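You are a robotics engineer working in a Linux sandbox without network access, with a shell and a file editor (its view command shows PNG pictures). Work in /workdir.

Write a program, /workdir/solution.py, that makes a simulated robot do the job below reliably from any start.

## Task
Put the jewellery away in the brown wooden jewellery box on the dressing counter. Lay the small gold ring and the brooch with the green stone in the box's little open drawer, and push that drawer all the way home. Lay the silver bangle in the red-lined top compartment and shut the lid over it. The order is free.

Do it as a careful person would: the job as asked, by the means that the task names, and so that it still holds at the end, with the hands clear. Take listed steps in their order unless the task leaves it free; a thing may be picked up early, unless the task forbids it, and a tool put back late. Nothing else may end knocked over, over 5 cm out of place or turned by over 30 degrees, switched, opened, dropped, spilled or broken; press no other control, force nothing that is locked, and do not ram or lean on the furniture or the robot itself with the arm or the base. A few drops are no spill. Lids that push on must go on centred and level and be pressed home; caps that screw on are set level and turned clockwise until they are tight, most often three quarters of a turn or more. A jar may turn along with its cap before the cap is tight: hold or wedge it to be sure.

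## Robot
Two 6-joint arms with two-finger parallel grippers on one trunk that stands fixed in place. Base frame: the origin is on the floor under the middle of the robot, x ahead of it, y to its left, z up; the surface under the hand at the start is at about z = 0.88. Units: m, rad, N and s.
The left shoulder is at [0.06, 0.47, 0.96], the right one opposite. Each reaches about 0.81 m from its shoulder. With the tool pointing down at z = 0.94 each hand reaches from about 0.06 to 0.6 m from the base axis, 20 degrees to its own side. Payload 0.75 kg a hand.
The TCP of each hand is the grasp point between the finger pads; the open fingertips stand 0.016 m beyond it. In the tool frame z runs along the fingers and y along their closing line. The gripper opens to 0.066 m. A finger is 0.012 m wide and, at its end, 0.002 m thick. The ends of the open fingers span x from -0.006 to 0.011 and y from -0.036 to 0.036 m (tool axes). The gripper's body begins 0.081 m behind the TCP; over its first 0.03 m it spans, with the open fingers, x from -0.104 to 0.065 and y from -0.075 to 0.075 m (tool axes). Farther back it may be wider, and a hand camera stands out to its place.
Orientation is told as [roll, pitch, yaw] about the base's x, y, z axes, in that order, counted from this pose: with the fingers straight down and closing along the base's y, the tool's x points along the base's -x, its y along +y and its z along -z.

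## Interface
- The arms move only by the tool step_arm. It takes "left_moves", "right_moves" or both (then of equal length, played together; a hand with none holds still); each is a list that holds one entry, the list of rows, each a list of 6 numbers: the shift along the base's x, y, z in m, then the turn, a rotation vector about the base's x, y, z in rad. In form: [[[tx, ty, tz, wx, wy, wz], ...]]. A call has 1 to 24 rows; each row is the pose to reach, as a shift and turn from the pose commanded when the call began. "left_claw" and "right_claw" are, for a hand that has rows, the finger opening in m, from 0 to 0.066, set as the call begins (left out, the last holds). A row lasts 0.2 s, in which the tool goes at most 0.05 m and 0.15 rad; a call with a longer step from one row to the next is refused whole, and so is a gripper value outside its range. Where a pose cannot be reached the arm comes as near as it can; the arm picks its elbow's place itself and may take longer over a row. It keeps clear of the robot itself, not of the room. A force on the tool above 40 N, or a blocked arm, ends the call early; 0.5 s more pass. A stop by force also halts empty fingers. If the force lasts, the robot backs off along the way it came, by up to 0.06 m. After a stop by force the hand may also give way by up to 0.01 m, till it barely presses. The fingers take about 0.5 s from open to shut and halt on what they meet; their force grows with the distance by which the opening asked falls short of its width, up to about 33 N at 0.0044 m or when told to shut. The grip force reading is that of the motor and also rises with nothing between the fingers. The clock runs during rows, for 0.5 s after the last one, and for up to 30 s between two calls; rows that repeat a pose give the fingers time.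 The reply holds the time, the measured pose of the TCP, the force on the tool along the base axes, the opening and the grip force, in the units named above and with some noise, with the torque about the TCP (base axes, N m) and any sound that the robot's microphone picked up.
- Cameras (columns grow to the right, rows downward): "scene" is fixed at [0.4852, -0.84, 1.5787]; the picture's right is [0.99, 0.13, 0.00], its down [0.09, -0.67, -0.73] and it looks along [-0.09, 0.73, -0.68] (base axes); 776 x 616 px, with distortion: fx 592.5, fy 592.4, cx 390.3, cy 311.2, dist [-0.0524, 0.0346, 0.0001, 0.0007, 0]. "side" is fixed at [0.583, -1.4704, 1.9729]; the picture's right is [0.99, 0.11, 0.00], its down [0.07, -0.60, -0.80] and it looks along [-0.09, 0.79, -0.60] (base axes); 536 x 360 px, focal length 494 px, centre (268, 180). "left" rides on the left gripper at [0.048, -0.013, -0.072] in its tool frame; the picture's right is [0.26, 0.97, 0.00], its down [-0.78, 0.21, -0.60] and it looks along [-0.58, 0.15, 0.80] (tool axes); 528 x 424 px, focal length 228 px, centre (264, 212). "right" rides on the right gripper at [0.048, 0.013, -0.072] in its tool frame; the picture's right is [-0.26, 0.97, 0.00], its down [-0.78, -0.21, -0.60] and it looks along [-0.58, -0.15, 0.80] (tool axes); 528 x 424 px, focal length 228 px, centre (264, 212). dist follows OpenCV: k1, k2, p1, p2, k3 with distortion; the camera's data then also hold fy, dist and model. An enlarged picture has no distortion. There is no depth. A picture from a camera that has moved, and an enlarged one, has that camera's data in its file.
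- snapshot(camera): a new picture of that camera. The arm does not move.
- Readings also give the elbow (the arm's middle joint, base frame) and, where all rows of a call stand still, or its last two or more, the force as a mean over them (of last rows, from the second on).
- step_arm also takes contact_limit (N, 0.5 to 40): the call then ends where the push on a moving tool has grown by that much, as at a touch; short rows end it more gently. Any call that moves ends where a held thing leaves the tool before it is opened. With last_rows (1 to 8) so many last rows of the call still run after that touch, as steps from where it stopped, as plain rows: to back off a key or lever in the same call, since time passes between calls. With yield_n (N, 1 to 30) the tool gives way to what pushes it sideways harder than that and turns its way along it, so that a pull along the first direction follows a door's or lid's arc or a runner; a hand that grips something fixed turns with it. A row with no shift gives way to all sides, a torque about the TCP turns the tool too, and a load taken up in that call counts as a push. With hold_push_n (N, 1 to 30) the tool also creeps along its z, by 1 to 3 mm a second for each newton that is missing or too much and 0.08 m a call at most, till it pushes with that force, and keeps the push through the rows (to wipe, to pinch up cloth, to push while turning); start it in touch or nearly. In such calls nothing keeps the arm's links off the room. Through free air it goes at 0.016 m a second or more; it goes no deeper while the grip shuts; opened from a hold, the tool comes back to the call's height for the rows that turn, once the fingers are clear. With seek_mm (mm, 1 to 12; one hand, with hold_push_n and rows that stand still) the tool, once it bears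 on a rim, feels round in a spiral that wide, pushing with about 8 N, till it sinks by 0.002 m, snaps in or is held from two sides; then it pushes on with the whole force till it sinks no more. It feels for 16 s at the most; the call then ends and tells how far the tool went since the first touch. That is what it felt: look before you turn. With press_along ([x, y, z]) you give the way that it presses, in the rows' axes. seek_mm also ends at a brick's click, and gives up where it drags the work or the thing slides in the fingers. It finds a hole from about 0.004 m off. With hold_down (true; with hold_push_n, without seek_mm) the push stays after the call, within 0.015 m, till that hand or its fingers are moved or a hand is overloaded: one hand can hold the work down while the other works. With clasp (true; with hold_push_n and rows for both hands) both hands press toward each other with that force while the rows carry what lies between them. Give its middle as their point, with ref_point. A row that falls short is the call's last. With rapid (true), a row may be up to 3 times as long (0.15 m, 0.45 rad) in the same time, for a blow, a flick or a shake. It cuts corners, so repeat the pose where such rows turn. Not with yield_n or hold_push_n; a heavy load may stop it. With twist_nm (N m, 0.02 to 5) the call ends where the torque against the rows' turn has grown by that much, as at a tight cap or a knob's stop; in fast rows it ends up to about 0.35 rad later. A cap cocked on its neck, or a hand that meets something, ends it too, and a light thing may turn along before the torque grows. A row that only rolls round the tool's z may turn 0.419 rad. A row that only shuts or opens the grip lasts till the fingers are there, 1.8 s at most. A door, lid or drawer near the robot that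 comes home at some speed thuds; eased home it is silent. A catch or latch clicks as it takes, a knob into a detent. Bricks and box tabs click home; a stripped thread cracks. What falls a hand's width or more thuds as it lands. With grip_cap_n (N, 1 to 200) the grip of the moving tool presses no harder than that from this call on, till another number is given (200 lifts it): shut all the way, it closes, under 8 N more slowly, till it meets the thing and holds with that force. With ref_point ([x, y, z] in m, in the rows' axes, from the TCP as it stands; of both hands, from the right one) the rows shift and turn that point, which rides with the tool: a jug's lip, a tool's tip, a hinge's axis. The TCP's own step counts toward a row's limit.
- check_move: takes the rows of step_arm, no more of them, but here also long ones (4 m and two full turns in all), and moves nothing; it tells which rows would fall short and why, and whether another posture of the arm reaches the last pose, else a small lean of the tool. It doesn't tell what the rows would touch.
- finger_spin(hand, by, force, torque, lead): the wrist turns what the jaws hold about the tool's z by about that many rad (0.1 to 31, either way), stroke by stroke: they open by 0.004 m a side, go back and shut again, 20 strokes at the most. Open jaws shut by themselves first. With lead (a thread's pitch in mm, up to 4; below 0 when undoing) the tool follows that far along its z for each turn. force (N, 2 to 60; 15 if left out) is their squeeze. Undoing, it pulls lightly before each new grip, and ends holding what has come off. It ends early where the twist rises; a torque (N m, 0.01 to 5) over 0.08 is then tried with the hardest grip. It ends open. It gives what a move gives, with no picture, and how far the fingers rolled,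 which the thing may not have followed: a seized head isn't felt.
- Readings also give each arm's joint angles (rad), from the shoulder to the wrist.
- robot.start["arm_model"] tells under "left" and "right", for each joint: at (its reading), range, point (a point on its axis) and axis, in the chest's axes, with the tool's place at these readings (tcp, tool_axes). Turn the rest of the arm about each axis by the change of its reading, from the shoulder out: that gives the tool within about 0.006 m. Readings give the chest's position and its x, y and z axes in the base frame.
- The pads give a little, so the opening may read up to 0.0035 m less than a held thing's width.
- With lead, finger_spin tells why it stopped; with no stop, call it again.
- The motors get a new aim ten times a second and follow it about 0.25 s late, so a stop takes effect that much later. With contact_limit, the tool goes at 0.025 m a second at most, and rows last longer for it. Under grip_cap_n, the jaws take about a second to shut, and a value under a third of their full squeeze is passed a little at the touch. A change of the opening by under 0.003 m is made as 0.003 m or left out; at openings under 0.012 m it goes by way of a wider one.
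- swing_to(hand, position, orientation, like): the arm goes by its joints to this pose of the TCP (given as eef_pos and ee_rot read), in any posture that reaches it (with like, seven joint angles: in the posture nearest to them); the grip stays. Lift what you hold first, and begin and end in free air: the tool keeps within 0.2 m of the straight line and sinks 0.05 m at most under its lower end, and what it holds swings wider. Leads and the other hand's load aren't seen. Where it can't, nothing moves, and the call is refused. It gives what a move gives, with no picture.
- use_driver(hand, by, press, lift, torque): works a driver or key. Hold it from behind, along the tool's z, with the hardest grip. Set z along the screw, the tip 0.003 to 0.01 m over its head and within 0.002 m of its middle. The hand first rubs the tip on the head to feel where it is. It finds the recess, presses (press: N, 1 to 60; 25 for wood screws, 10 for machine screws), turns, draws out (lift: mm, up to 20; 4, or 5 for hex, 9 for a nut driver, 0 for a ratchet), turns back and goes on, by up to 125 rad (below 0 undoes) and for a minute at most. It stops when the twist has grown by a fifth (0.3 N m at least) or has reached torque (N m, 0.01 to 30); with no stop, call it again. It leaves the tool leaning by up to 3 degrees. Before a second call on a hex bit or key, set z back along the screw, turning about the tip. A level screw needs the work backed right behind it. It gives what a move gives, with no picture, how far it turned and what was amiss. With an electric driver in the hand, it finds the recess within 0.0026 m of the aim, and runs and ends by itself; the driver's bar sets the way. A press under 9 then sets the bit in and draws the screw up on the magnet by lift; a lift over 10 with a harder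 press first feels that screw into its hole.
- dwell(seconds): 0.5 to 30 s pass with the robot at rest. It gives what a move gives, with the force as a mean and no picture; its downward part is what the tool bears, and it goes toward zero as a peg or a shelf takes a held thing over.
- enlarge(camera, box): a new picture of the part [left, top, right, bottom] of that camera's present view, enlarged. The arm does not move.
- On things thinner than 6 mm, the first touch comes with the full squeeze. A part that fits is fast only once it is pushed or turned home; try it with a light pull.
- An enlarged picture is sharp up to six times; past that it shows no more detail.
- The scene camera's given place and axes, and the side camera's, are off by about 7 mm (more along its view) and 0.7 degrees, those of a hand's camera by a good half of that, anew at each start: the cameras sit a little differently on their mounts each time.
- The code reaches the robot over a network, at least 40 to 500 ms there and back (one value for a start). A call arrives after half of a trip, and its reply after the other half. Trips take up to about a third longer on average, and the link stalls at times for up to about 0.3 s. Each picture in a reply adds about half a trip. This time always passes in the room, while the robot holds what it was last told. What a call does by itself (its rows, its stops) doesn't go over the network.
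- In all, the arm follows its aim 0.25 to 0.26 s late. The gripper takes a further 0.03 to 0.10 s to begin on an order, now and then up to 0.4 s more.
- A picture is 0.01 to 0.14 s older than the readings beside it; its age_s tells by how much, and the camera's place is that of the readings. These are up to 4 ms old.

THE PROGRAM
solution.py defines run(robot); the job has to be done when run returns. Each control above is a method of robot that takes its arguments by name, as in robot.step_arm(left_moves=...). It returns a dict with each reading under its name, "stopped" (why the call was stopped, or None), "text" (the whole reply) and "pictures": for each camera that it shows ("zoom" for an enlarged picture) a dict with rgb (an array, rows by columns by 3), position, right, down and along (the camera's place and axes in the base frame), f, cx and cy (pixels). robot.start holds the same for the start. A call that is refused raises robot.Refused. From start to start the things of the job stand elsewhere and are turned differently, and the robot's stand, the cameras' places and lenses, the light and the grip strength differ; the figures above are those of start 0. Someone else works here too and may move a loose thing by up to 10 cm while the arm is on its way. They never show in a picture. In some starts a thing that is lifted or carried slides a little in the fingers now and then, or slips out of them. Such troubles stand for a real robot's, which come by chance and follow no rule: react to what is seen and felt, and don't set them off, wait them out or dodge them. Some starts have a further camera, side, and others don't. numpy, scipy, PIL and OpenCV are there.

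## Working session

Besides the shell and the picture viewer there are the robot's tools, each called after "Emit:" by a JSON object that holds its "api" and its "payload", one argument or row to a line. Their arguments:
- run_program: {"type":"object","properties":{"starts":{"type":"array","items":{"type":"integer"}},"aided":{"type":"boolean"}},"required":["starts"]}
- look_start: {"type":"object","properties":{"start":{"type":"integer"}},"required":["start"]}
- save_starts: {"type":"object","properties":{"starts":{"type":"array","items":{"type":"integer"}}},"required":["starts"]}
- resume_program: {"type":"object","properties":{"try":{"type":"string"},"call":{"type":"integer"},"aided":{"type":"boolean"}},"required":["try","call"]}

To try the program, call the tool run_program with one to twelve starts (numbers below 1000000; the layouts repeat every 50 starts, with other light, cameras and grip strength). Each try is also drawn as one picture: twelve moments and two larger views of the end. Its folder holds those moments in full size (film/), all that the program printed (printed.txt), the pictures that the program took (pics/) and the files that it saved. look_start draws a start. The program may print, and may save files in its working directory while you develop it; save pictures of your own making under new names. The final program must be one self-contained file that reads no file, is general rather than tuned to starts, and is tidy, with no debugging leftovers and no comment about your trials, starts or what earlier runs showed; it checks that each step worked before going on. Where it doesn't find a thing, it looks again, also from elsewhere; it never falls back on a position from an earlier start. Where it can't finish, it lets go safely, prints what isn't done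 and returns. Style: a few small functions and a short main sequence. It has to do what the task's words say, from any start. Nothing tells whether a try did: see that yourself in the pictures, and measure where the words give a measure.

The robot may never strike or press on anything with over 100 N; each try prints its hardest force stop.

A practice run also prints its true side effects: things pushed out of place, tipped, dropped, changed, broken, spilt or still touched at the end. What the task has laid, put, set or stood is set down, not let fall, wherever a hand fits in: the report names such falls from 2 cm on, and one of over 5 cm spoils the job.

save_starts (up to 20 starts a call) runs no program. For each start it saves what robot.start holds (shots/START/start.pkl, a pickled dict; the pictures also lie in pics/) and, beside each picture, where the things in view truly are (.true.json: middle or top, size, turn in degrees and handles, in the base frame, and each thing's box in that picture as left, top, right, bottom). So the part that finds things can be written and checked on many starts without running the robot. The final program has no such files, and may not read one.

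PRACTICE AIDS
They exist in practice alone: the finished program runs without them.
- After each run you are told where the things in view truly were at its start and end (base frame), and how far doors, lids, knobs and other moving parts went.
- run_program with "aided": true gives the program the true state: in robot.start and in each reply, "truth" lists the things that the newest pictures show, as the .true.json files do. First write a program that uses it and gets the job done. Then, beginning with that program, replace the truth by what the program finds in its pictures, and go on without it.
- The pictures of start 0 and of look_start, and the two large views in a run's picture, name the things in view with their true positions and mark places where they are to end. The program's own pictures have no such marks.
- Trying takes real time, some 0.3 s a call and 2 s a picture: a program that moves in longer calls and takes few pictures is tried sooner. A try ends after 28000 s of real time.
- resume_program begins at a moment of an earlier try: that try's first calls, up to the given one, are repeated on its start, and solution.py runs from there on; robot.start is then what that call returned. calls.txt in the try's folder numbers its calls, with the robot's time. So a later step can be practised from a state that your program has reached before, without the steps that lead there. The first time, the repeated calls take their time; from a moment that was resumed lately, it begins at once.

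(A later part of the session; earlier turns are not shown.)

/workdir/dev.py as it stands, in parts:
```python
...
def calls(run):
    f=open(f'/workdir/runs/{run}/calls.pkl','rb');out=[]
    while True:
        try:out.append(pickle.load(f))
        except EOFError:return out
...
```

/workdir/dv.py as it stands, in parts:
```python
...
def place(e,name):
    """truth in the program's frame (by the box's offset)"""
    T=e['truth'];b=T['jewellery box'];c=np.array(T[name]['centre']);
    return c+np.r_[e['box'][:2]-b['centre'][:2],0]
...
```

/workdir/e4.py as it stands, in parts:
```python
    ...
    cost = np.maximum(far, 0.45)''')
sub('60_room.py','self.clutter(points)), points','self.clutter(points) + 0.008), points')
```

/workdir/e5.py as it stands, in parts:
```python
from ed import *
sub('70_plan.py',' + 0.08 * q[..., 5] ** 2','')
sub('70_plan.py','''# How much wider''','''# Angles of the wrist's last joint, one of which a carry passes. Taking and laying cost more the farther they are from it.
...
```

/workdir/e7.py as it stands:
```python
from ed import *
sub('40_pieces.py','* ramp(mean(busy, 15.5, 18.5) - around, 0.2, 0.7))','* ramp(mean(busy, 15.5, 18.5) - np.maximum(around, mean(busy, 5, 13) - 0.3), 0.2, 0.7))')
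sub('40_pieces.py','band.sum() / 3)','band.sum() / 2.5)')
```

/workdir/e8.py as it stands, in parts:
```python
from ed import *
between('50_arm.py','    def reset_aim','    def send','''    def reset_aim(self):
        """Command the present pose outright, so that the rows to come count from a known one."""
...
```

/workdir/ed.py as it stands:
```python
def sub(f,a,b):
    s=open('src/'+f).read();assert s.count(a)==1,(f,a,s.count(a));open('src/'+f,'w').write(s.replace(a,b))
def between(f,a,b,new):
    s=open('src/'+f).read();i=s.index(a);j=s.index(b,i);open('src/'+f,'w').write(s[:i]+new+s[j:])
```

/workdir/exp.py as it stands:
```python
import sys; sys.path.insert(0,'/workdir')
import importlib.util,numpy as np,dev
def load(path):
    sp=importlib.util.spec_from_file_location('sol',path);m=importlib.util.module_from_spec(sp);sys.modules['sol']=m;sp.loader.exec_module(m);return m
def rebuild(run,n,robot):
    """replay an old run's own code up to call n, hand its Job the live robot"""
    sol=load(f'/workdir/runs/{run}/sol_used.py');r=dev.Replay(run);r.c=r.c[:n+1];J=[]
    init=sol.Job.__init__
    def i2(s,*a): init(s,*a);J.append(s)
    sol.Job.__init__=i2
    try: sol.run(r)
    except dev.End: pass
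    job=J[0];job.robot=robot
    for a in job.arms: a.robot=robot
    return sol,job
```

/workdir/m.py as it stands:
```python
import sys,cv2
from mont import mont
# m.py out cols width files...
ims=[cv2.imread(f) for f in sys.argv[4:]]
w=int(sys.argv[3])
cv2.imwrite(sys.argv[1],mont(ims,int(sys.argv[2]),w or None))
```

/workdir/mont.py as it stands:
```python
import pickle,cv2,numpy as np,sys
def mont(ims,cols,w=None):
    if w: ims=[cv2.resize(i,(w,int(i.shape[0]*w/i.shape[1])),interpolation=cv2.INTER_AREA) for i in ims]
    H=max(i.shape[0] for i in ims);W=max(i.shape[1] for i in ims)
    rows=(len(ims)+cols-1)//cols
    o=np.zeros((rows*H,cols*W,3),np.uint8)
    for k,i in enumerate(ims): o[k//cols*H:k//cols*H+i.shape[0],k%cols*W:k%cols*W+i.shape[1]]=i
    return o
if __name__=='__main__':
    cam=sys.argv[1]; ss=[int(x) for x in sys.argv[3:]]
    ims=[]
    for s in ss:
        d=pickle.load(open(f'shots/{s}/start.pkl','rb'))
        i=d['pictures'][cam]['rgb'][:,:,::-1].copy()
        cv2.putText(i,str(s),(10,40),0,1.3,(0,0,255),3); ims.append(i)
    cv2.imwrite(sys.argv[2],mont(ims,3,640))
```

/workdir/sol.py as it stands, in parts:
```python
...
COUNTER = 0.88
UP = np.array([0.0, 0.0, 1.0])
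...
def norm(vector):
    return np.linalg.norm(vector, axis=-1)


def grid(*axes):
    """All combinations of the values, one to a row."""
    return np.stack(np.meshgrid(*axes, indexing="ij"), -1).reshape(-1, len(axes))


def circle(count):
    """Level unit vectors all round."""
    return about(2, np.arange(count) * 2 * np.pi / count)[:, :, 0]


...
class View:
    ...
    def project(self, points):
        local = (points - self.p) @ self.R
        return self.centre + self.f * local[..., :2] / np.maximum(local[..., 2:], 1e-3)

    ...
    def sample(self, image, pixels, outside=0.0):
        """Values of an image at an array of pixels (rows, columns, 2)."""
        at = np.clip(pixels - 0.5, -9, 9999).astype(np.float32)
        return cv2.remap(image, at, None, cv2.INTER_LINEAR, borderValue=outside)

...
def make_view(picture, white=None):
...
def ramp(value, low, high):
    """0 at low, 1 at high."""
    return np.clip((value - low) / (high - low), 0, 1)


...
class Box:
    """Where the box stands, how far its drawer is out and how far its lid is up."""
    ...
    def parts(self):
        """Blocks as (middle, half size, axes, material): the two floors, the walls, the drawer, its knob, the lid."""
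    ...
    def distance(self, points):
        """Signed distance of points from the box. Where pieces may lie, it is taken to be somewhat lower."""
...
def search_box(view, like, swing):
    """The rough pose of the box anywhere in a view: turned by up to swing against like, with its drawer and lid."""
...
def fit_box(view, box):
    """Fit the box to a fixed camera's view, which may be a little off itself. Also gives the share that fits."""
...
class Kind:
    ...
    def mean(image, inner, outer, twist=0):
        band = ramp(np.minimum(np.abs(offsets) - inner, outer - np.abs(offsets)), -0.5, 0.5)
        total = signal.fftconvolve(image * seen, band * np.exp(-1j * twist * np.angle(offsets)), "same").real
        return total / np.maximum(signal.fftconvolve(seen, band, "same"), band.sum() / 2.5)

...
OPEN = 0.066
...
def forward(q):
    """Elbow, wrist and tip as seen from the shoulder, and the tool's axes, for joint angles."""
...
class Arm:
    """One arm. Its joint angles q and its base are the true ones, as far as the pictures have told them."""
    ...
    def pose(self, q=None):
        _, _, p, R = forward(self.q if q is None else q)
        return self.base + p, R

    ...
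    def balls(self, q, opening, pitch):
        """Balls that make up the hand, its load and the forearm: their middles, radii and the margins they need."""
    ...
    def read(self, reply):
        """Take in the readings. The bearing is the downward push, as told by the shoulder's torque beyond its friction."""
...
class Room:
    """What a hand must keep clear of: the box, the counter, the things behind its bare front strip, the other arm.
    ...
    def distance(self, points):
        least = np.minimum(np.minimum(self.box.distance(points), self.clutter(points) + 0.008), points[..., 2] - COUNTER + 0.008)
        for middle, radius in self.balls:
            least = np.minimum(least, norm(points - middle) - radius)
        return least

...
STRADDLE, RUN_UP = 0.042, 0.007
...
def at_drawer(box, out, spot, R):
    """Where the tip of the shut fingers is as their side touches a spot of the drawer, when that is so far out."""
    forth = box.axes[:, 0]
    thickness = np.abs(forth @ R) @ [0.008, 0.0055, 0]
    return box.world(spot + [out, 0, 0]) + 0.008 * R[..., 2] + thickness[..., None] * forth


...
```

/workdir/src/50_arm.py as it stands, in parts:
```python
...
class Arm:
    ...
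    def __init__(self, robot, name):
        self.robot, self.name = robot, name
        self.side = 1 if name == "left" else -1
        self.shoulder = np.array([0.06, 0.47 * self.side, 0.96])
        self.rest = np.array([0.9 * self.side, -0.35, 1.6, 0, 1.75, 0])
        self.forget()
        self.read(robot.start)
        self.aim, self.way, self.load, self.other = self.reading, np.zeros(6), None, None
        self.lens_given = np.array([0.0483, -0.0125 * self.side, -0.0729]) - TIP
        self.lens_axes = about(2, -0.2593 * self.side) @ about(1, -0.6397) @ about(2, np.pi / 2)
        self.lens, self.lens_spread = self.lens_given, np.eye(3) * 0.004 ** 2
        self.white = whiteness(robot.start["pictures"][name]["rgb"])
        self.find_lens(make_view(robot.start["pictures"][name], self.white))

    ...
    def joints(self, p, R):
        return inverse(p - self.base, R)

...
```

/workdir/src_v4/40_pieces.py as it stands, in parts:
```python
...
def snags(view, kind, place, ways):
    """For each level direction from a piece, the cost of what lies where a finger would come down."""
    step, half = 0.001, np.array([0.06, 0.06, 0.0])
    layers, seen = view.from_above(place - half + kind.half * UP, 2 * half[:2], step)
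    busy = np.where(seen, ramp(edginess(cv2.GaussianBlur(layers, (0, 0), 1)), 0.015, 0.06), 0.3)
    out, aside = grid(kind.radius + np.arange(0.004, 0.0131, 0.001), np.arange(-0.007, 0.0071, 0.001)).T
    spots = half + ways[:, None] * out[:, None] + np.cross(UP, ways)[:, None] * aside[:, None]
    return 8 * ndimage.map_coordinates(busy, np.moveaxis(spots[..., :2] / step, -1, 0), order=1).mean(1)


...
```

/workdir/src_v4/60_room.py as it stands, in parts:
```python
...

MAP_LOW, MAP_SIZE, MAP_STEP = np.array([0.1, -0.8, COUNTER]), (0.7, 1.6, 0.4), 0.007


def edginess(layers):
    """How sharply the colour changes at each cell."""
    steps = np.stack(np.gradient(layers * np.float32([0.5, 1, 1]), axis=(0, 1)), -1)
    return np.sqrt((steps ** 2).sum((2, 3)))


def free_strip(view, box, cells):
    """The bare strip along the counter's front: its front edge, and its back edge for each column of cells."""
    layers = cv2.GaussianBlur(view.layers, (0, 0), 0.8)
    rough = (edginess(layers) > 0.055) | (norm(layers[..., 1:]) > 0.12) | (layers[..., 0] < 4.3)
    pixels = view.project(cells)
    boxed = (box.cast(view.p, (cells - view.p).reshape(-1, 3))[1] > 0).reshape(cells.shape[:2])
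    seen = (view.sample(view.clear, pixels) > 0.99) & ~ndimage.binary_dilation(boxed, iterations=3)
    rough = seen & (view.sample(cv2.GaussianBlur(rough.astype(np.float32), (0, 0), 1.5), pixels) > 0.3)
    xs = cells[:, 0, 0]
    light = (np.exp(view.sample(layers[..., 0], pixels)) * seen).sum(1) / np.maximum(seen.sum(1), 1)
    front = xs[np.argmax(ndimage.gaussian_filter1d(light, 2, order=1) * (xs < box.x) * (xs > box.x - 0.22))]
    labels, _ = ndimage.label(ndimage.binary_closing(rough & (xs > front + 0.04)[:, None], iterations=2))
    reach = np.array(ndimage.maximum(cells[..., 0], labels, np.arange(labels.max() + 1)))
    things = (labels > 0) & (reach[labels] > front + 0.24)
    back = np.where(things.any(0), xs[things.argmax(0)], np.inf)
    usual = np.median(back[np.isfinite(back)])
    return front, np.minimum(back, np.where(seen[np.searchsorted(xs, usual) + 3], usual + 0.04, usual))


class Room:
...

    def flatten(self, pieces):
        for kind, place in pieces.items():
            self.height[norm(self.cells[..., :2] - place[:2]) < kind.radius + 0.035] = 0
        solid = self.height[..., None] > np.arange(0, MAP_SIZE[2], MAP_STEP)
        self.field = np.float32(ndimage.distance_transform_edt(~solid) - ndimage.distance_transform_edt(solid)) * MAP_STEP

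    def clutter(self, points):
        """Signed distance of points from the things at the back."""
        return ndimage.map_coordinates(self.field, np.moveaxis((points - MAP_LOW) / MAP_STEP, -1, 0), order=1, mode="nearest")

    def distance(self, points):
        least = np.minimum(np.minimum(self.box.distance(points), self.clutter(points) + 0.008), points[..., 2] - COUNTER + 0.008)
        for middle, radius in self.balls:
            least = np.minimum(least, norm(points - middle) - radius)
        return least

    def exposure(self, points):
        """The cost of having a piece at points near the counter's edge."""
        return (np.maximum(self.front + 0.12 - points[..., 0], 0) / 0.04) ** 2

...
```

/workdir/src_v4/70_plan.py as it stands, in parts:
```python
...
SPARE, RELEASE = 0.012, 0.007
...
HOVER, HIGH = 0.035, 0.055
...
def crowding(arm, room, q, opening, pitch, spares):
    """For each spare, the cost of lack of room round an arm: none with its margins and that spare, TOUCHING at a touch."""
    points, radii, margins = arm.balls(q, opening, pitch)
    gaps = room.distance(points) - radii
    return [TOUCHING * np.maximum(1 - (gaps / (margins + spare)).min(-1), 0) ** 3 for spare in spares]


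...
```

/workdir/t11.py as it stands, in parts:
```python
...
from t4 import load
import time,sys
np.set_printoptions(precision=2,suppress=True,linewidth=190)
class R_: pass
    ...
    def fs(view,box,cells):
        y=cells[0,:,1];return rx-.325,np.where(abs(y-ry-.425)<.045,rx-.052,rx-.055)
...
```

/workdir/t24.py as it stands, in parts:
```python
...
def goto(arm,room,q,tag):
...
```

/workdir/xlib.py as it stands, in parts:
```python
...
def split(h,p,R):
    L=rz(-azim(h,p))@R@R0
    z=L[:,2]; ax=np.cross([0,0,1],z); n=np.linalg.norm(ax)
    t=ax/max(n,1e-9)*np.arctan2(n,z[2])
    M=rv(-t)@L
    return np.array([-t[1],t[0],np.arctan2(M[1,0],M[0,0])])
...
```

```bash
cd /workdir && cat > t37.py <<'E'
import exp,pickle,glob,dev,numpy as np,cv2,json
sol=exp.load('sol.py');from sol import *
c=dev.calls('017_start12')
print([t for t in c[0][2]['truth']+c[344][2]['truth'] if 'wax pot' in t['name']][:2])
job=pickle.load(open('runs/017_start12/ck_363.pkl','rb'));arm=job.arms[1];arm.read(c[349][2])
P,r,m=arm.balls(arm.q,0,0.007);P=P-[.005,.023,0]
f=sorted(glob.glob('runs/018_start12/pics/*zoom*.json'));print(f);j=json.load(open(f[-1]));im=cv2.imread(f[-1][:-4]+'png');print(im.shape,list(j))
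R=np.array([j['right'],j['down'],j['along']]);
def pr(P):
    l=(P-j['position'])@R.T;return np.array([j['cx'],j['cy']])+j['f']*l[:,:2]/l[:,2:],j['f']/l[:,2]
S=2;im=cv2.resize(im,None,fx=S,fy=S,interpolation=cv2.INTER_CUBIC);im=(255*(im/255.)**.55).astype(np.uint8);raw=im.copy()
u,s=pr(P)
for a,b,k in zip(u,s,r): cv2.circle(im,tuple((a*S).astype(int)),max(int(b*k*S),1),(0,255,0),1)
b=Box(.363,-.009,np.radians(28),0,0)
for mid,h,ax,_ in b.parts()[-1:]:
    for a in pr(mid+(grid(*[[-1,1]]*3)*h)@ax.T)[0]: cv2.circle(im,tuple((a*S).astype(int)),3,(0,0,255),-1)
for z in(.88,.936):
    for a in pr(np.array([.504,.068,z])+.04*circle(24))[0]: cv2.circle(im,tuple((a*S).astype(int)),2,(255,0,0),-1)
h,w=im.shape[:2];sl=(slice(int(h*.15),int(h*.85)),slice(int(w*.2),int(w*.75)))
cv2.imwrite('v/a.png',np.hstack([raw[sl],im[sl]]))
E
python t37.py
```

```text
[{'name': 'wax pot', 'centre': [0.504, 0.068, 0.908], 'size': [0.09, 0.086, 0.056], 'yaw': -82.0, 'tilt': 0, 'foot_top_z': [0.88, 0.936]}, {'name': 'wax pot', 'centre': [0.664, 0.08, 0.967], 'size': [0.09, 0.086, 0.056], 'yaw': -90.0, 'tilt': 1, 'foot_top_z': [0.938, 0.996]}]
['runs/018_start12/pics/394_zoom.json', 'runs/018_start12/pics/396_zoom.json']
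(360, 536, 3) ['position', 'right', 'down', 'along', 'f', 'cx', 'cy', 'age_s']
```

View /workdir/v/a.png

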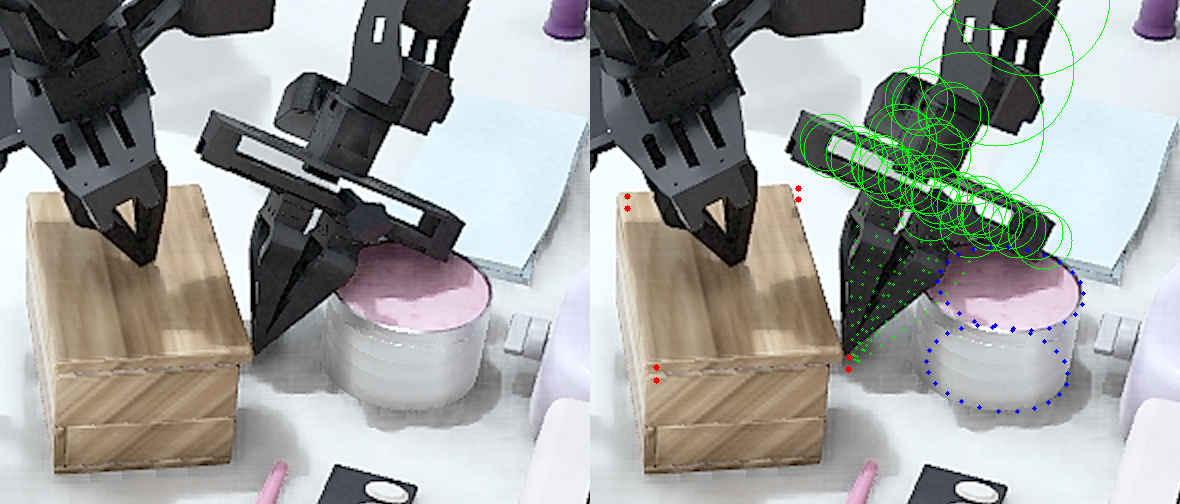

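```bash
cd /workdir && cat t4.py | head -12; cat t28.py; cat t24.py; cat > t38.py <<'E'
"""scene fit + strip for all saved starts -> data/rooms.pkl"""
from sol import *
from t4 import load
import pickle,sys
out={}
for s in map(int,sys.argv[2:]):
    d,T=load(s);v=make_view(d['pictures']['scene']);b,sh=fit_box(v,search_box(v,Box(0,0,0),np.pi))
    out[s]=(astuple(b),sh)
pickle.dump(out,open(sys.argv[1],'wb'))
E
(python t38.py data/bx0.pkl $(seq 0 19) & python t38.py data/bx1.pkl $(seq 20 39); wait)
```

```text
import pickle,json,glob
from vis0 import *
from xlib import rz
from mont import mont
np.set_printoptions(precision=2,suppress=True,linewidth=170)
def load(s):
    d=pickle.load(open(f'shots/{s}/start.pkl','rb'));T={}
    for f in glob.glob(f'shots/{s}/pics/*.true.json'):
        for t in json.load(open(f))['things']: T[t['name']]=t
    return d,T
if __name__=='__main__':
  ims=[]
from t11 import *
def desc(box,R):
    l=box.axes.T@R;return '%d,%d,%.1f'%(np.degrees(np.arcsin(-l[0,2])),np.degrees(np.arcsin(l[1,2])),abs(l[0,0]))
C=[];ch=sol.cheapest
def c2(c,w): C.append(c.round(1));return ch(c,w)
sol.cheapest=c2
for s in eval(sys.argv[1]):
    arms,room,pieces=world(s);room.box.lid=0;box=room.box;t=time.time()
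    try:
        a,strokes,hold=choose_shutting(arms,room)
        o=[a.name[0]]+['%d %s > %s |'%(sp[1]*1e3,desc(box,F),desc(box,R)) for e,sp,F,R in strokes]+[(box.local(hold[0])[:2]*1e3).round(),'lean %.0f'%np.degrees(np.arccos(-hold[1][2,2]))]
    except Trouble as e: o=[e]
    print(s,C[-1],*o,round(time.time()-t),flush=True)
"""offline: the whole plan on true layouts"""
from t11 import *
import pickle
C=[];ch=sol.cheapest
def c2(c,w): C.append(round(float(c.min()),1));return ch(c,w)
sol.cheapest=c2
sol.snags=lambda view,kind,place,ways:np.zeros(len(ways))
LOG=[]
def goto(arm,room,q,tag):
    t=time.time()
    try: path=find_path(arm,room,q)
    except Trouble as e:
        print('   PATH',tag,e);arm.reading=q.copy();return ''
    full=np.r_[[arm.q],path];dense=np.array([np.interp(np.linspace(0,len(full)-1,150),range(len(full)),k) for k in full.T]).T
    pts,rad,mar=arm.balls(dense,arm.opening,.007);gap=(room.distance(pts)-rad).min(-1);gb=(room.box.distance(pts)-rad).min(-1);tip=arm.pose(dense)[0]
    far=(norm(tip-tip[0])>.04)&(norm(tip-tip[-1])>.04)
    LOG.append(dict(tag=tag,arm=arm.name,tip=tip,gap=gap,gb=gb,far=far,load=bool(arm.load),box=room.box.state,front=room.front,t=time.time()-t,q=dense))
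    arm.reading=q.copy()
    return ' [gap %d z %d edge %d]'%(1e3*gap[far].min() if far.any() else 99,1e3*(tip[:,2].max()-COUNTER),1e3*(tip[:,0].min()-room.front))
def look(arm,room,place,s):
    goto(arm.other,room,arm.other.rest,(s,'park')) if not arm.other.parked else 0
    arm.opening=OPEN;box=room.box
    if place is None or norm(box.local(place)[:2]-[.03,0])<.09: q=viewpoint(arm,room,box.world([.05,0,.035]),(.25,.32,.39),box.axes@[.25,0,.97])
    else:
        toward=(arm.base-place)*[.5,.5,0]+UP;q=viewpoint(arm,room,place,(.2,.26,.34),toward/norm(toward))
    C.pop();goto(arm,room,q,(s,'view'))
def stow(s,arms,room,pieces,kind,laid):
    place=pieces.pop(kind);o=kind.name[:2]+':'
    for _ in range(3):
        look(min(arms,key=lambda a:norm(a.base-place)+.15*a.parked),room,place,s)
        arm,middle,R,spot=choose_grip(arms,room,kind,place,None,homes(room.box,kind,laid),list(pieces.values()));tot=C.pop()
        if not arm.other.parked: goto(arm.other,room,arm.other.rest,(s,'park'))
        arm.opening=kind.width+SPARE;p=resting_tip(kind,place,R,middle);goto(arm,room,arm.joints(p+HOVER*UP,R),(s,'take'))
        arm.opening=kind.width;arm.load=Load(kind,middle*[0,1,0]+(place+kind.half*UP-p)@R*[1,0,1],R.T)
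        place,R2,askew=choose_laying(arm,room,homes(room.box,kind,laid) if spot is None else spot[None]);c=C.pop()
        p=resting_tip(kind,place,R2,arm.load.middle,askew);boxed=place[2]>COUNTER+.005
        pts,rad,_=arm.balls(arm.joints(p,R2),kind.width+RELEASE,.003);g=(room.box.distance(pts)-rad).min()
        o+=' %s%.0f>%s %.1f/g%d/a%d'%(arm.name[0].upper(),tot,'home' if spot is None else 'lid' if boxed else '(%d,%d)'%tuple(place[:2]*1e3),c,min(g*1e3,99),np.degrees(askew))
        o+=goto(arm,room,arm.joints(p+(HOVER+.02*boxed)*UP,R2),(s,'carry'+kind.name));arm.load=None
        if spot is None: laid[kind]=room.box.local(place);look(arm,room,None,s);return o
    return o+' FAIL'
if __name__=='__main__':
  for s in eval(sys.argv[1]):
    arms,room,pieces=world(s);laid={};o=[];t=time.time()
    try:
        o.append(stow(s,arms,room,pieces,BANGLE,laid))
        a,ac,R=choose_lid_hold(arms,room);o.append('lid %s%.0f'%(a.name[0],C.pop()))
        if not a.other.parked: goto(a.other,room,a.other.rest,(s,'park'))
        a.opening=STRADDLE;goto(a,room,a.joints(astride_lid(room.box,room.box.lid-.13,ac,R)-.045*R[:,2],R),(s,'lid'))
        room.box.lid=0;a.reading=a.joints(astride_lid(room.box,0,ac,R)+HOVER*UP,R);look(a,room,None,s)
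        for k in(BROOCH,RING): o.append(stow(s,arms,room,pieces,k,laid))
        a,strokes,hold=choose_shutting(arms,room);o.append('dr %s%.0f'%(a.name[0],C.pop()))
        if not a.parked: goto(a,room,a.rest,(s,'park'))
        b=a.other;a.opening=b.opening=0;goto(b,room,b.joints(hold[0]+HOVER*UP,hold[1]),(s,'hold'));b.reading=b.joints(*hold)
        for end,spot,F,L in strokes:
            goto(a,room,a.joints(at_drawer(room.box,room.box.drawer+RUN_UP,spot,F)-.05*F[:,2],F),(s,'push'));room.box.drawer=end
            a.reading=a.joints(at_drawer(room.box,end+RUN_UP,spot,L)-.05*L[:,2],L)
        b.reading=b.joints(hold[0]+HOVER*UP,hold[1]);goto(b,room,b.rest,(s,'park'));goto(a,room,a.rest,(s,'park'))
    except Trouble as e: o.append(str(e))
    print(s,' | '.join(o),'%ds'%(time.time()-t),flush=True)
  pickle.dump(LOG,open(sys.argv[2],'wb'))
```

```bash
cd /workdir && cat > t39.py <<'E'
"""strip's back edge vs the true wax pot"""
from sol import *
from t4 import load
import pickle,sys
B={**pickle.load(open('data/bx0.pkl','rb')),**pickle.load(open('data/bx1.pkl','rb'))};A={}
for s in range(40):
    d,T=load(s);v=make_view(d['pictures']['scene']);b=Box(*B[s][0]);t=T['jewel box']['top'];off=np.array([b.x,b.y])-t[:2];r=np.array(T['ring']['centre'][:2])
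    room=Room(v,b);xs=room.cells[:,0,0];ys=room.cells[0,:,1];back=xs[(room.height>0).argmax(0)]
    pot=r+[-.01,.425]+off;sel=abs(ys-pot[1])<.043;due=pot[0]-np.sqrt(.043**2-(ys[sel]-pot[1])**2)
    print(s,'%.2f'%B[s][1],'off',(off*1e3).round(),'front %.0f'%((room.front-r[0]-off[0])*1e3),'median %.0f'%((np.median(back)-r[0]-off[0])*1e3),'late %.0f'%((back[sel]-due).max()*1e3),'box-pot %.0f'%(1e3*(b.distance(np.r_[pot,.9])-.043)),end=' | ' if s%2==0 else '\n')
    for k,t in T.items():
        if 'foot_top_z' in t and 'size' in t and k not in A and 'jewel' not in k: A[k]=((np.array(t['centre'][:2])-r)*1e3).round(),(np.array(t['size'])*1e3).round(),round(t['foot_top_z'][1]*1e3-880)
for k,a in sorted(A.items(),key=lambda x:x[1][0][1]): print(k,*a,end='; ')
E
python t39.py
```

```text
0 0.93 off [  6. -21.] front -327 median -47 late 48 box-pot 40 | 1 0.93 off [-3. -1.] front -332 median -45 late 8 box-pot 57
2 0.93 off [-17.  -4.] front -325 median -31 late 64 box-pot 57 | 3 0.96 off [ 5. -5.] front -319 median -46 late 49 box-pot 57
4 0.88 off [ 1. 10.] front -322 median -63 late -16 box-pot 57 | 5 0.92 off [ -4. -10.] front -323 median -57 late 22 box-pot 57
6 0.94 off [-11.  -8.] front -331 median -44 late 50 box-pot 57 | 7 0.82 off [5. 4.] front -325 median -66 late -20 box-pot 42
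8 0.89 off [ 4. -0.] front -338 median -16 late 64 box-pot 57 | 9 0.89 off [ 5. -0.] front -326 median -25 late 70 box-pot 38
10 0.90 off [ 1. -2.] front -321 median -27 late 68 box-pot 57 | 11 0.86 off [-16.  -3.] front -332 median -31 late 64 box-pot 8
12 0.76 off [ 4. 25.] front -317 median -51 late 44 box-pot 14 | 13 0.87 off [-13.  -2.] front -328 median -48 late 47 box-pot 52
14 0.92 off [-3. 13.] front -331 median -16 late 79 box-pot 57 | 15 0.87 off [  2. -13.] front -322 median -56 late 37 box-pot 57
16 0.77 off [ -1. -12.] front -326 median -60 late 35 box-pot 57 | 17 0.96 off [-5. 10.] front -329 median -70 late -18 box-pot 57
18 0.09 off [-110.   12.] front -330 median -281 late -228 box-pot 57 | 19 0.89 off [10.  5.] front -323 median -22 late 73 box-pot 54
20 0.90 off [ -8. -14.] front -322 median -28 late 67 box-pot 57 | 21 0.92 off [ 1. -2.] front -321 median -62 late 24 box-pot 57
22 0.81 off [13. -5.] front -334 median -61 late 33 box-pot 57 | 23 0.70 off [3. 8.] front -324 median -58 late 22 box-pot 57
24 0.89 off [-10. -13.] front -324 median -51 late 42 box-pot 57 | 25 0.94 off [ 9. 25.] front -323 median -8 late 87 box-pot 57
26 0.91 off [-10.   2.] front -324 median -44 late 45 box-pot 57 | 27 0.90 off [-0. -8.] front -250 median -40 late 55 box-pot 57
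28 0.93 off [12.  6.] front -325 median -10 late 85 box-pot 57 | 29 0.93 off [-3.  8.] front -338 median -51 late -67 box-pot 57
30 0.88 off [2. 4.] front -323 median -64 late -10 box-pot 57 | 31 0.95 off [-2. -0.] front -325 median -52 late -3 box-pot 50
32 0.96 off [ 3. -8.] front -323 median -64 late 25 box-pot 34 | 33 0.90 off [ 5. 17.] front -325 median -59 late 33 box-pot 57
34 0.81 off [6. 2.] front -326 median -46 late 39 box-pot 26 | 35 0.78 off [-5. -0.] front -329 median -49 late 34 box-pot 18
36 0.84 off [8. 1.] front -328 median -55 late 23 box-pot 40 | 37 0.14 off [-82. -53.] front -253 median -141 late -85 box-pot 57
38 0.85 off [-3. -7.] front -325 median -45 late 49 box-pot 57 | 39 0.94 off [ 14. -11.] front -327 median -54 late -10 box-pot 57
toothpaste pump [  -5. -435.] [ 48.  46. 126.] 126; night guard [   7. -360.] [66. 52. 14.] 12; rinse bowl [  -7. -250.] [120. 120.  61.] 61; bangle [-15. -65.] [73. 74. 11.] 14; trinket dish [-15. -20.] [190.  95.  14.] 14; ring [0. 0.] [25. 25.  6.] 10; brooch [-23.  38.] [36. 34.  6.] 10; nail gel pot [ 15. 160.] [48. 46. 22.] 22; gel brush [-53. 215.] [ 16. 160.  16.] 16; nail tip card [ -7. 255.] [100.  46.  11.] 11; wax pot [-10. 425.] [90. 86. 56.] 56; heated roller [ 98. 810.] [32. 32. 61.] 101; 
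```

```bash
cd /workdir && python m.py v/a.png 3 520 shots/18/pics/*scene.png shots/37/pics/*scene.png shots/27/pics/*scene.png
```

```text
(no output)
```

View /workdir/v/a.png

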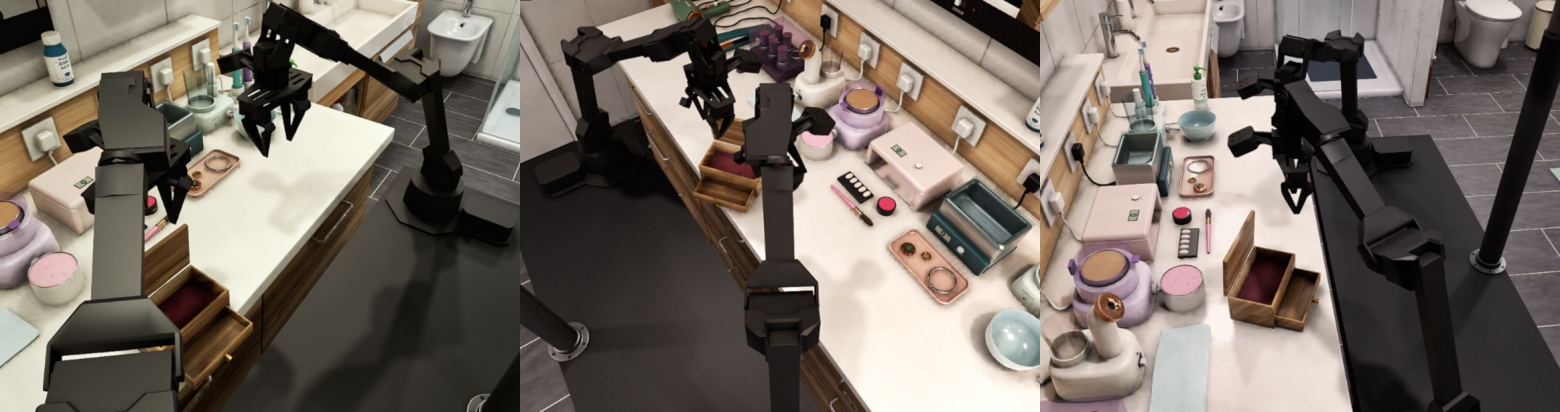

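```bash
cd /workdir && cat > t40.py <<'E'
"""does a parked arm hide the box / dish / front edge?"""
from sol import *
from t4 import load
import pickle,sys
class R_: pass
D=[load(s) for s in range(40)];r=R_();r.start=D[0][0];arms=[Arm(r,h) for h in('right','left')]
cams=np.array([d['pictures']['scene']['position'] for d,T in D]);print((cams*100).round().astype(int).tolist());print('side',sum('side' in d['pictures'] for d,T in D))
def body(a,q):
    P,rad,_=a.balls(q,OPEN,.03);e=forward(q)[0]
    return np.r_[P,a.base+np.linspace(0,1,6)[:,None]*e],np.r_[rad,np.full(6,.055)]
def gap(c,pts,P,rad):
    w=pts-c;w/=norm(w)[:,None];v=P-c
    return (norm(np.cross(w[:,None],v[None]))-rad).min()
for rest in eval(sys.argv[1]):
    G=[]
    for d,T in D:
        t=T['jewel box'];b=Box(*t['top'][:2],np.radians(t['yaw']-90));pts=np.concatenate([m+(grid(*[[-1,1]]*3)*h)@a.T for m,h,a,_ in b.parts()]);pc=np.array([T[k]['centre'] for k in('ring','bangle','brooch')])
        for c in cams:
            a=arms[int(c[1]>0)];q=np.array(rest)*[a.side,1,1,1,1,1];P,rad=body(a,q);G.append((gap(c,pts,P,rad),gap(c,pc,P,rad)))
    G=np.array(G).reshape(40,40,2);print(rest,'box hidden',(G[...,0]<0).mean(),'by cam',{i:int(n) for i,n in enumerate((G[...,0]<0).sum(0)) if n},'worst %.3f'%G[...,0].min(),'pieces',(G[...,1]<0).mean(),'tip',arms[1].pose(np.array(rest))[0].round(2))
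E
python t40.py "[[.9,-.35,1.6,0,1.75,0],[1.3,-.35,1.6,0,1.75,0],[.9,-.6,1.9,0,1.7,0],[1.5,-.6,1.9,0,1.7,0]]"
```

```text
[[49, -84, 158], [-14, 27, 169], [56, -64, 166], [73, -63, 158], [83, 38, 158], [77, 47, 174], [-8, -37, 185], [77, 22, 171], [-15, -57, 172], [48, -67, 171], [64, -44, 160], [28, 57, 146], [66, 73, 159], [28, 69, 175], [3, -58, 171], [63, 64, 167], [67, 75, 152], [-11, -59, 170], [-7, 49, 158], [61, -65, 164], [53, -71, 164], [74, 43, 154], [59, 62, 151], [46, 47, 172], [72, -56, 176], [26, -81, 175], [35, 61, 182], [34, 86, 175], [40, -63, 174], [-16, 43, 154], [81, 11, 174], [57, 45, 164], [76, -14, 171], [72, -44, 172], [28, -117, 168], [80, 44, 196], [76, -31, 176], [3, -51, 176], [60, 65, 175], [-7, -64, 167]]
side 40
[0.9, -0.35, 1.6, 0, 1.75, 0] box hidden 0.01 by cam {29: 15, 34: 1} worst -0.036 pieces 0.003125 tip [0.19 0.63 1.13]
[1.3, -0.35, 1.6, 0, 1.75, 0] box hidden 0.030625 by cam {8: 1, 17: 1, 18: 19, 29: 27, 39: 1} worst -0.053 pieces 0.0 tip [0.12 0.67 1.13]
[0.9, -0.6, 1.9, 0, 1.7, 0] box hidden 0.000625 by cam {29: 1} worst -0.013 pieces 0.0 tip [0.15 0.58 1.08]
[1.5, -0.6, 1.9, 0, 1.7, 0] box hidden 0.055625 by cam {1: 3, 8: 6, 17: 7, 18: 26, 29: 38, 39: 9} worst -0.054 pieces 0.0 tip [0.07 0.61 1.08]
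```

```bash
cd /workdir && cp -r src src_v5 && cat > t41.py <<'E'
"""front edge on start pictures and on parked pictures"""
from sol import *
from t4 import load
import pickle,sys,glob,dev
def front_edge(view, box):
    xs = np.arange(box.x - 0.24, box.x - 0.04, 0.003)
    pixels = view.project(grid(xs, np.arange(-0.6, 0.6, 0.01), [COUNTER]).reshape(len(xs), -1, 3))
    rise = ndimage.gaussian_filter1d(view.sample(view.layers[..., 0], pixels, np.nan), 1.5, order=1, axis=0, mode="nearest")
    return xs[np.nansum(np.clip(rise, 0, 0.15), 1).argmax()]
B={**pickle.load(open('data/bx0.pkl','rb')),**pickle.load(open('data/bx1.pkl','rb'))};o=[];m=[]
for s in range(40):
    d,T=load(s);b=Box(*B[s][0]);t=T['jewel box']['top'];m.append(round((t[0]-T['ring']['centre'][0]+.325)*1e3))
    if B[s][1]<.4: b=Box(*t[:2],0)
    o.append(round((front_edge(make_view(d['pictures']['scene']),b)-T['ring']['centre'][0]-b.x+t[0])*1e3))
print(o,'\nbox from front',sorted(m))
o=[]
for f in sorted(glob.glob('runs/01[1267]_start*/ck_*.pkl')+glob.glob('runs/01[12]_start*/calls.pkl')):
    run=f.split('/')[1]
    if any(run==x[0] for x in o): continue
    fh=open(f'runs/{run}/calls.pkl','rb')
    while True:
        c=pickle.load(fh)
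        if c[0]=='snapshot': break
    s=int(run.split('start')[1]);d,T=load(s);t=T['jewel box']['top'];v=make_view(c[2]['pictures']['scene']);b,sh=fit_box(v,Box(*t[:2],np.radians(T['jewel box']['yaw']-90)))
    o.append((run,s,round((front_edge(v,b)-T['ring']['centre'][0]-b.x+t[0])*1e3)))
print([x[1:] for x in o])
E
python t41.py
```

```text
[-323, -342, -325, -319, -320, -330, -335, -323, -341, -325, -324, -330, -323, -331, -334, -326, -325, -337, -335, -329, -326, -327, -330, -322, -324, -327, -328, -334, -327, -345, -328, -323, -326, -325, -335, -328, -325, -335, -352, -327] 
box from front [62, 62, 64, 66, 72, 73, 75, 77, 80, 82, 85, 89, 91, 92, 93, 94, 97, 102, 105, 108, 109, 110, 113, 119, 123, 123, 124, 126, 127, 137, 142, 144, 146, 153, 153, 158, 159, 161, 162, 194]
[(0, -323), (1, -342), (15, -326), (29, -345), (38, -355), (7, -323), (1, -342), (12, -323), (15, -326), (16, -325), (29, -345), (38, -355), (12, -323), (2, -325), (21, -327), (31, -323), (32, -326), (4, -320), (10, -324), (11, -330), (12, -323), (13, -331), (19, -329), (3, -322), (5, -330), (6, -335), (8, -341), (9, -325)]
```

```bash
cd /workdir && cat > t42.py <<'E'
from sol import *
from t4 import load
import pickle
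B={**pickle.load(open('data/bx0.pkl','rb')),**pickle.load(open('data/bx1.pkl','rb'))};O={}
for s in range(40):
    d,T=load(s);box=Box(*B[s][0]);t=T['jewel box']['top']
    if B[s][1]<.4: box=Box(*t[:2],0)
    view=make_view(d['pictures']['scene'])
    xs = np.arange(box.x - 0.25, box.x - 0.03, 0.003)
    pixels = view.project(grid(xs, np.arange(-0.6, 0.6, 0.01), [COUNTER]).reshape(len(xs), -1, 3))
    light=np.exp(view.sample(view.layers[..., 0], pixels, np.nan))
    rise = ndimage.gaussian_filter1d(light, 1.5, order=1, axis=0, mode="nearest")
    g=np.nansum(np.maximum(rise,0),1);ref=T['ring']['centre'][0]+box.x-t[0]
    for k,x in dict(lin=xs[g.argmax()],last=xs[np.flatnonzero(g>.5*g.max())[-1]],sq=xs[np.nansum(np.maximum(rise*light,0),1).argmax()],last3=xs[np.flatnonzero(g>.3*g.max())[-1]]).items(): O.setdefault(k,[]).append(round((x-ref)*1e3))
for k,o in O.items(): print(k,sorted(o),np.argmin(o),np.argmax(o))
E
python t42.py
```

```text
lin [-343, -340, -339, -338, -336, -331, -330, -329, -329, -328, -328, -327, -327, -326, -326, -326, -326, -326, -326, -326, -325, -325, -325, -325, -324, -324, -324, -324, -324, -324, -323, -323, -323, -323, -323, -322, -321, -321, -321, -319] 29 10
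last [-327, -326, -324, -323, -323, -323, -323, -323, -322, -322, -322, -322, -322, -322, -322, -321, -321, -321, -321, -320, -320, -320, -320, -320, -319, -319, -319, -318, -318, -318, -318, -318, -317, -317, -317, -317, -316, -315, -315, -315] 8 4
sq [-339, -330, -328, -327, -326, -326, -326, -326, -325, -325, -325, -325, -325, -324, -324, -323, -323, -323, -323, -323, -323, -322, -322, -322, -322, -321, -321, -321, -321, -321, -320, -320, -320, -320, -320, -318, -318, -318, -318, -316] 8 10
last3 [-324, -323, -322, -322, -322, -321, -321, -320, -320, -320, -320, -320, -320, -319, -319, -319, -319, -318, -318, -318, -318, -318, -317, -317, -317, -317, -317, -317, -317, -316, -316, -316, -315, -315, -315, -315, -315, -315, -314, -313] 8 10
```

```bash
cd /workdir && python - <<'E'
from ed import *
between('60_room.py','MAP_LOW,','    def flatten(self','''MAP_LOW, MAP_SIZE, MAP_STEP = np.array([0.1, -0.8, COUNTER]), (0.7, 1.6, 0.4), 0.007
# How high the things on the counter stand, by the distance from its front edge.
SKYLINE = np.array([[0.27, 0.0], [0.277, 0.055], [0.36, 0.06], [0.39, 0.115], [0.43, 0.125], [0.52, 0.3]])


def front_edge(view, box):
    """The x of the counter's front edge: the last marked rise in brightness before the box."""
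    xs = np.arange(box.x - 0.25, box.x - 0.03, 0.003)
    pixels = view.project(grid(xs, np.arange(-0.6, 0.6, 0.01), [COUNTER]).reshape(len(xs), -1, 3))
    light = np.exp(view.sample(view.layers[..., 0], pixels, np.nan))
    rise = np.nansum(np.maximum(ndimage.gaussian_filter1d(light, 1.5, order=1, axis=0), 0), 1)
    return xs[rise > rise.max() / 2][-1] - 0.004


class Room:
    """What a hand must keep clear of: the box, the counter, the things behind its bare front strip, the other arm.

    Those things are taken to be flat round a piece that lies in view.
    """

    def __init__(self, view, box):
        self.box, self.balls, self.front = box, [], front_edge(view, box)
        cells = MAP_LOW + grid(*[np.arange(0, s, MAP_STEP) for s in MAP_SIZE[:2]], [0.0])
        self.cells = cells.reshape(len(np.arange(0, MAP_SIZE[0], MAP_STEP)), -1, 3)
        self.height = np.interp(self.cells[..., 0] - self.front, *SKYLINE.T)
        self.flatten({})

''')
between('60_room.py','    def distance(self, points):','    def exposure','''    def gaps(self, points, radii):
        """How far balls are from touching anything. The things at the back are known less well, so their gaps count less."""
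        least = np.minimum(self.box.distance(points), points[..., 2] - COUNTER + 0.008)
        for middle, radius in self.balls:
            least = np.minimum(least, norm(points - middle) - radius)
        return np.minimum(least - radii, SOFT * (self.clutter(points) - radii + ALLOW))

''')
sub('60_room.py','\n\n\ndef front_edge','\nSOFT, ALLOW = 0.5, 0.01\n\n\ndef front_edge')
sub('70_plan.py','gaps = room.distance(points) - radii','gaps = room.gaps(points, radii)')
sub('40_pieces.py','''    busy = np.where(seen, ramp(edginess(cv2.GaussianBlur(layers, (0, 0), 1)), 0.015, 0.06), 0.3)
''','''    steps = np.stack(np.gradient(cv2.GaussianBlur(layers, (0, 0), 1) * np.float32([0.5, 1, 1]), axis=(0, 1)), -1)
    busy = np.where(seen, ramp(np.sqrt((steps ** 2).sum((2, 3))), 0.015, 0.06), 0.3)
''')
sub('50_arm.py','[0.9 * self.side, -0.35, 1.6, 0, 1.75, 0]','[0.9 * self.side, -0.55, 1.85, 0, 1.7, 0]')
s=open('t11.py').read();i=s.index('    def fs(');j=s.index('    room=Room(')
open('t11.py','w').write(s[:i]+"    sol.front_edge=lambda v,b:rx-.325+float(os.environ.get('DF',0));sol.SOFT,sol.ALLOW=eval(os.environ.get('SA','sol.SOFT,sol.ALLOW'));sol.RXY=rx,ry\n"+s[j:].replace('import time','import os,time'))
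s=open('t11.py').read().replace('import time,sys','import time,sys,os');open('t11.py','w').write(s)
s=open('t24.py').read()
s=s.replace('gap=(room.distance(pts)-rad).min(-1)','gap=room.gaps(pts,rad).min(-1);TG.append((real(pts,rad),tag[1]+"~"))')
s=s.replace('LOG=[]\n','''LOG=[];TG=[]
def real(P,rad):
    P=P-[*sol.RXY,COUNTER];o=[]
    def sd(a,b): return np.hypot(np.maximum(a,0),np.maximum(b,0))+np.minimum(np.maximum(a,b),0)
    for x,y,r,h in((-.01,.425,.045,.056),(-.007,-.25,.06,.061),(.015,.16,.024,.022),(-.005,.855,.016,.061),(-.005,-.435,.024,.16)): o.append(sd(norm(P[...,:2]-[x,y])-r,P[...,2]-h))
    o.append(sd(.06-P[...,0],P[...,2]-.115))
    return round(1e3*float((np.min(o,0)-rad).min()))
def at(arm,p,R,w,tag):
    P,rad,_=arm.balls(arm.joints(p,R),w,.005);TG.append((real(P,rad),tag))
''')
s=s.replace("goto(arm,room,arm.joints(p+HOVER*UP,R),(s,'take'))","goto(arm,room,arm.joints(p+HOVER*UP,R),(s,'take'));at(arm,p,R,arm.opening,'take'+kind.name[:2])")
s=s.replace("boxed=place[2]>COUNTER+.005","boxed=place[2]>COUNTER+.005;at(arm,p,R2,kind.width+RELEASE,'lay'+kind.name[:2])")
s=s.replace("(s,'push'));room.box.drawer=end","(s,'push'));at(a,at_drawer(room.box,room.box.drawer+RUN_UP,spot,F),F,0,'push0');at(a,at_drawer(room.box,end,spot,L),L,0,'push1');room.box.drawer=end")
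s=s.replace("print(s,' | '.join(o),'%ds'%(time.time()-t),flush=True)","print(s,' | '.join(o),'%ds'%(time.time()-t),'TRUE',sorted(TG)[:2],flush=True);TG.clear()")
open('t24.py','w').write(s)
E
sh build.sh; python t40.py "[[.9,-.55,1.85,0,1.7,0]]" | tail -1
(SA="1,.008" python t24.py "[12,11,35,34,5,32,19,0]" /tmp/a.pk > o1.txt & SA=".5,.01" python t24.py "[12,11,35,34,5,32,19,0]" /tmp/b.pk > o2.txt; wait); sed 's/ \[gap[^]]*\]//g' o1.txt; echo; sed 's/ \[gap[^]]*\]//g' o2.txt
```

```text
[0.9, -0.55, 1.85, 0, 1.7, 0] box hidden 0.00125 by cam {29: 2} worst -0.011 pieces 0.0 tip [0.16 0.59 1.09]
12 ba: R8>(285,-99) 0.3/g20/a0 L3>home 1.8/g5/a7 | lid l1 | br: R7>lid 0.4/g9/a7 L2>home 1.9/g6/a0 | ri: R9>lid 0.4/g8/a7 L4>home 3.6/g6/a14 | dr l2 69s TRUE [(-3, 'push0'), (4, 'push1')]
11 ba: R7>(310,-99) 0.3/g16/a0 L2>home 1.9/g6/a10 | lid l0 | br: R5>lid 0.4/g7/a0 L0>home 0.2/g7/a0 | ri: R6>lid 0.4/g7/a0 L0>home 0.1/g8/a0 | dr l1 58s TRUE [(2, 'takeba'), (10, 'layri')]
35 ba: R4>home 2.2/g6/a10 | lid l2 | br: R2>home 1.5/g5/a10 | ri: R1>home 1.0/g6/a7 | dr r0 37s TRUE [(8, 'takeri'), (10, 'takebr')]
34 ba: R5>home 1.6/g6/a10 | lid l0 | br: R5>home 3.9/g5/a15 | ri: R2>home 1.6/g5/a10 | dr r1 44s TRUE [(8, 'takeri'), (27, 'take~')]
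5 ba: R1>home 0.6/g6/a7 | lid r0 | br: R0>home 0.5/g7/a0 | ri: R2>home 1.6/g7/a7 | dr r2 42s TRUE [(4, 'takeri'), (6, 'takebr')]
32 ba: R5>(335,25) 0.2/g48/a0 L1>home 0.6/g6/a7 | lid l2 | br: R5>(310,50) 0.1/g45/a0 L1>home 0.5/g5/a7 | ri: R6>(310,0) 0.2/g58/a0 L1>home 0.9/g7/a7 | dr l4 62s TRUE [(5, 'takeri'), (19, 'carryring~')]
19 ba: R5>(310,25) 0.2/g29/a0 L1>home 0.8/g5/a7 | lid l0 | br: R5>(310,25) 0.2/g19/a0 L0>home 0.4/g5/a7 | ri: R5>(310,25) 0.2/g23/a0 L0>home 0.3/g7/a7 | dr l1 68s TRUE [(5, 'takeri'), (19, 'carryring~')]
0 ba: R1>home 0.9/g5/a7 | lid l1 | br: R0>home 0.5/g4/a0 | ri: R0>home 0.2/g8/a0 | dr r1 51s TRUE [(7, 'takeri'), (13, 'takebr')]

12 ba: R8>(285,-99) 0.3/g20/a0 L3>home 1.8/g5/a7 | lid l1 | br: R7>lid 0.4/g9/a7 L2>home 1.9/g6/a0 | ri: R9>lid 0.4/g8/a7 L4>home 3.6/g6/a14 | dr l4 67s TRUE [(-3, 'push0'), (6, 'push0')]
11 ba: R7>(310,-99) 0.3/g13/a0 L2>home 1.9/g6/a10 | lid l0 | br: R5>lid 0.4/g7/a0 L0>home 0.2/g7/a0 | ri: R6>lid 0.4/g7/a0 L0>home 0.1/g8/a0 | dr l1 62s TRUE [(10, 'layri'), (18, 'takeri')]
35 ba: R4>home 2.6/g5/a10 | lid l2 | br: R2>home 1.5/g6/a7 | ri: R1>home 0.9/g7/a10 | dr r0 39s TRUE [(17, 'takeri'), (20, 'takebr')]
34 ba: R5>home 1.6/g6/a10 | lid l0 | br: R5>home 3.9/g5/a15 | ri: R2>home 1.3/g5/a7 | dr r1 44s TRUE [(18, 'takeri'), (34, 'take~')]
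5 ba: R1>home 0.8/g5/a7 | lid r0 | br: R1>home 0.7/g7/a0 | ri: R2>home 1.8/g7/a10 | dr r4 47s TRUE [(12, 'takeba'), (15, 'takeri')]
32 ba: R5>(335,25) 0.2/g48/a0 L1>home 0.6/g6/a7 | lid l2 | br: R5>(310,50) 0.1/g45/a0 L1>home 0.5/g5/a7 | ri: R6>(310,50) 0.2/g45/a0 L2>home 1.7/g5/a7 | dr l5 62s TRUE [(16, 'takeri'), (20, 'takebr')]
19 ba: R5>(310,25) 0.2/g29/a0 L1>home 0.8/g5/a7 | lid l0 | br: R5>(310,25) 0.2/g19/a0 L0>home 0.4/g5/a7 | ri: R5>(310,25) 0.2/g20/a0 L0>home 0.3/g7/a7 | dr l1 85s TRUE [(16, 'takeri'), (26, 'takebr')]
0 ba: R1>home 0.9/g5/a7 | lid l1 | br: R1>home 0.6/g5/a7 | ri: R1>home 0.4/g9/a7 | dr r1 35s TRUE [(12, 'takebr'), (18, 'takeri')]
```

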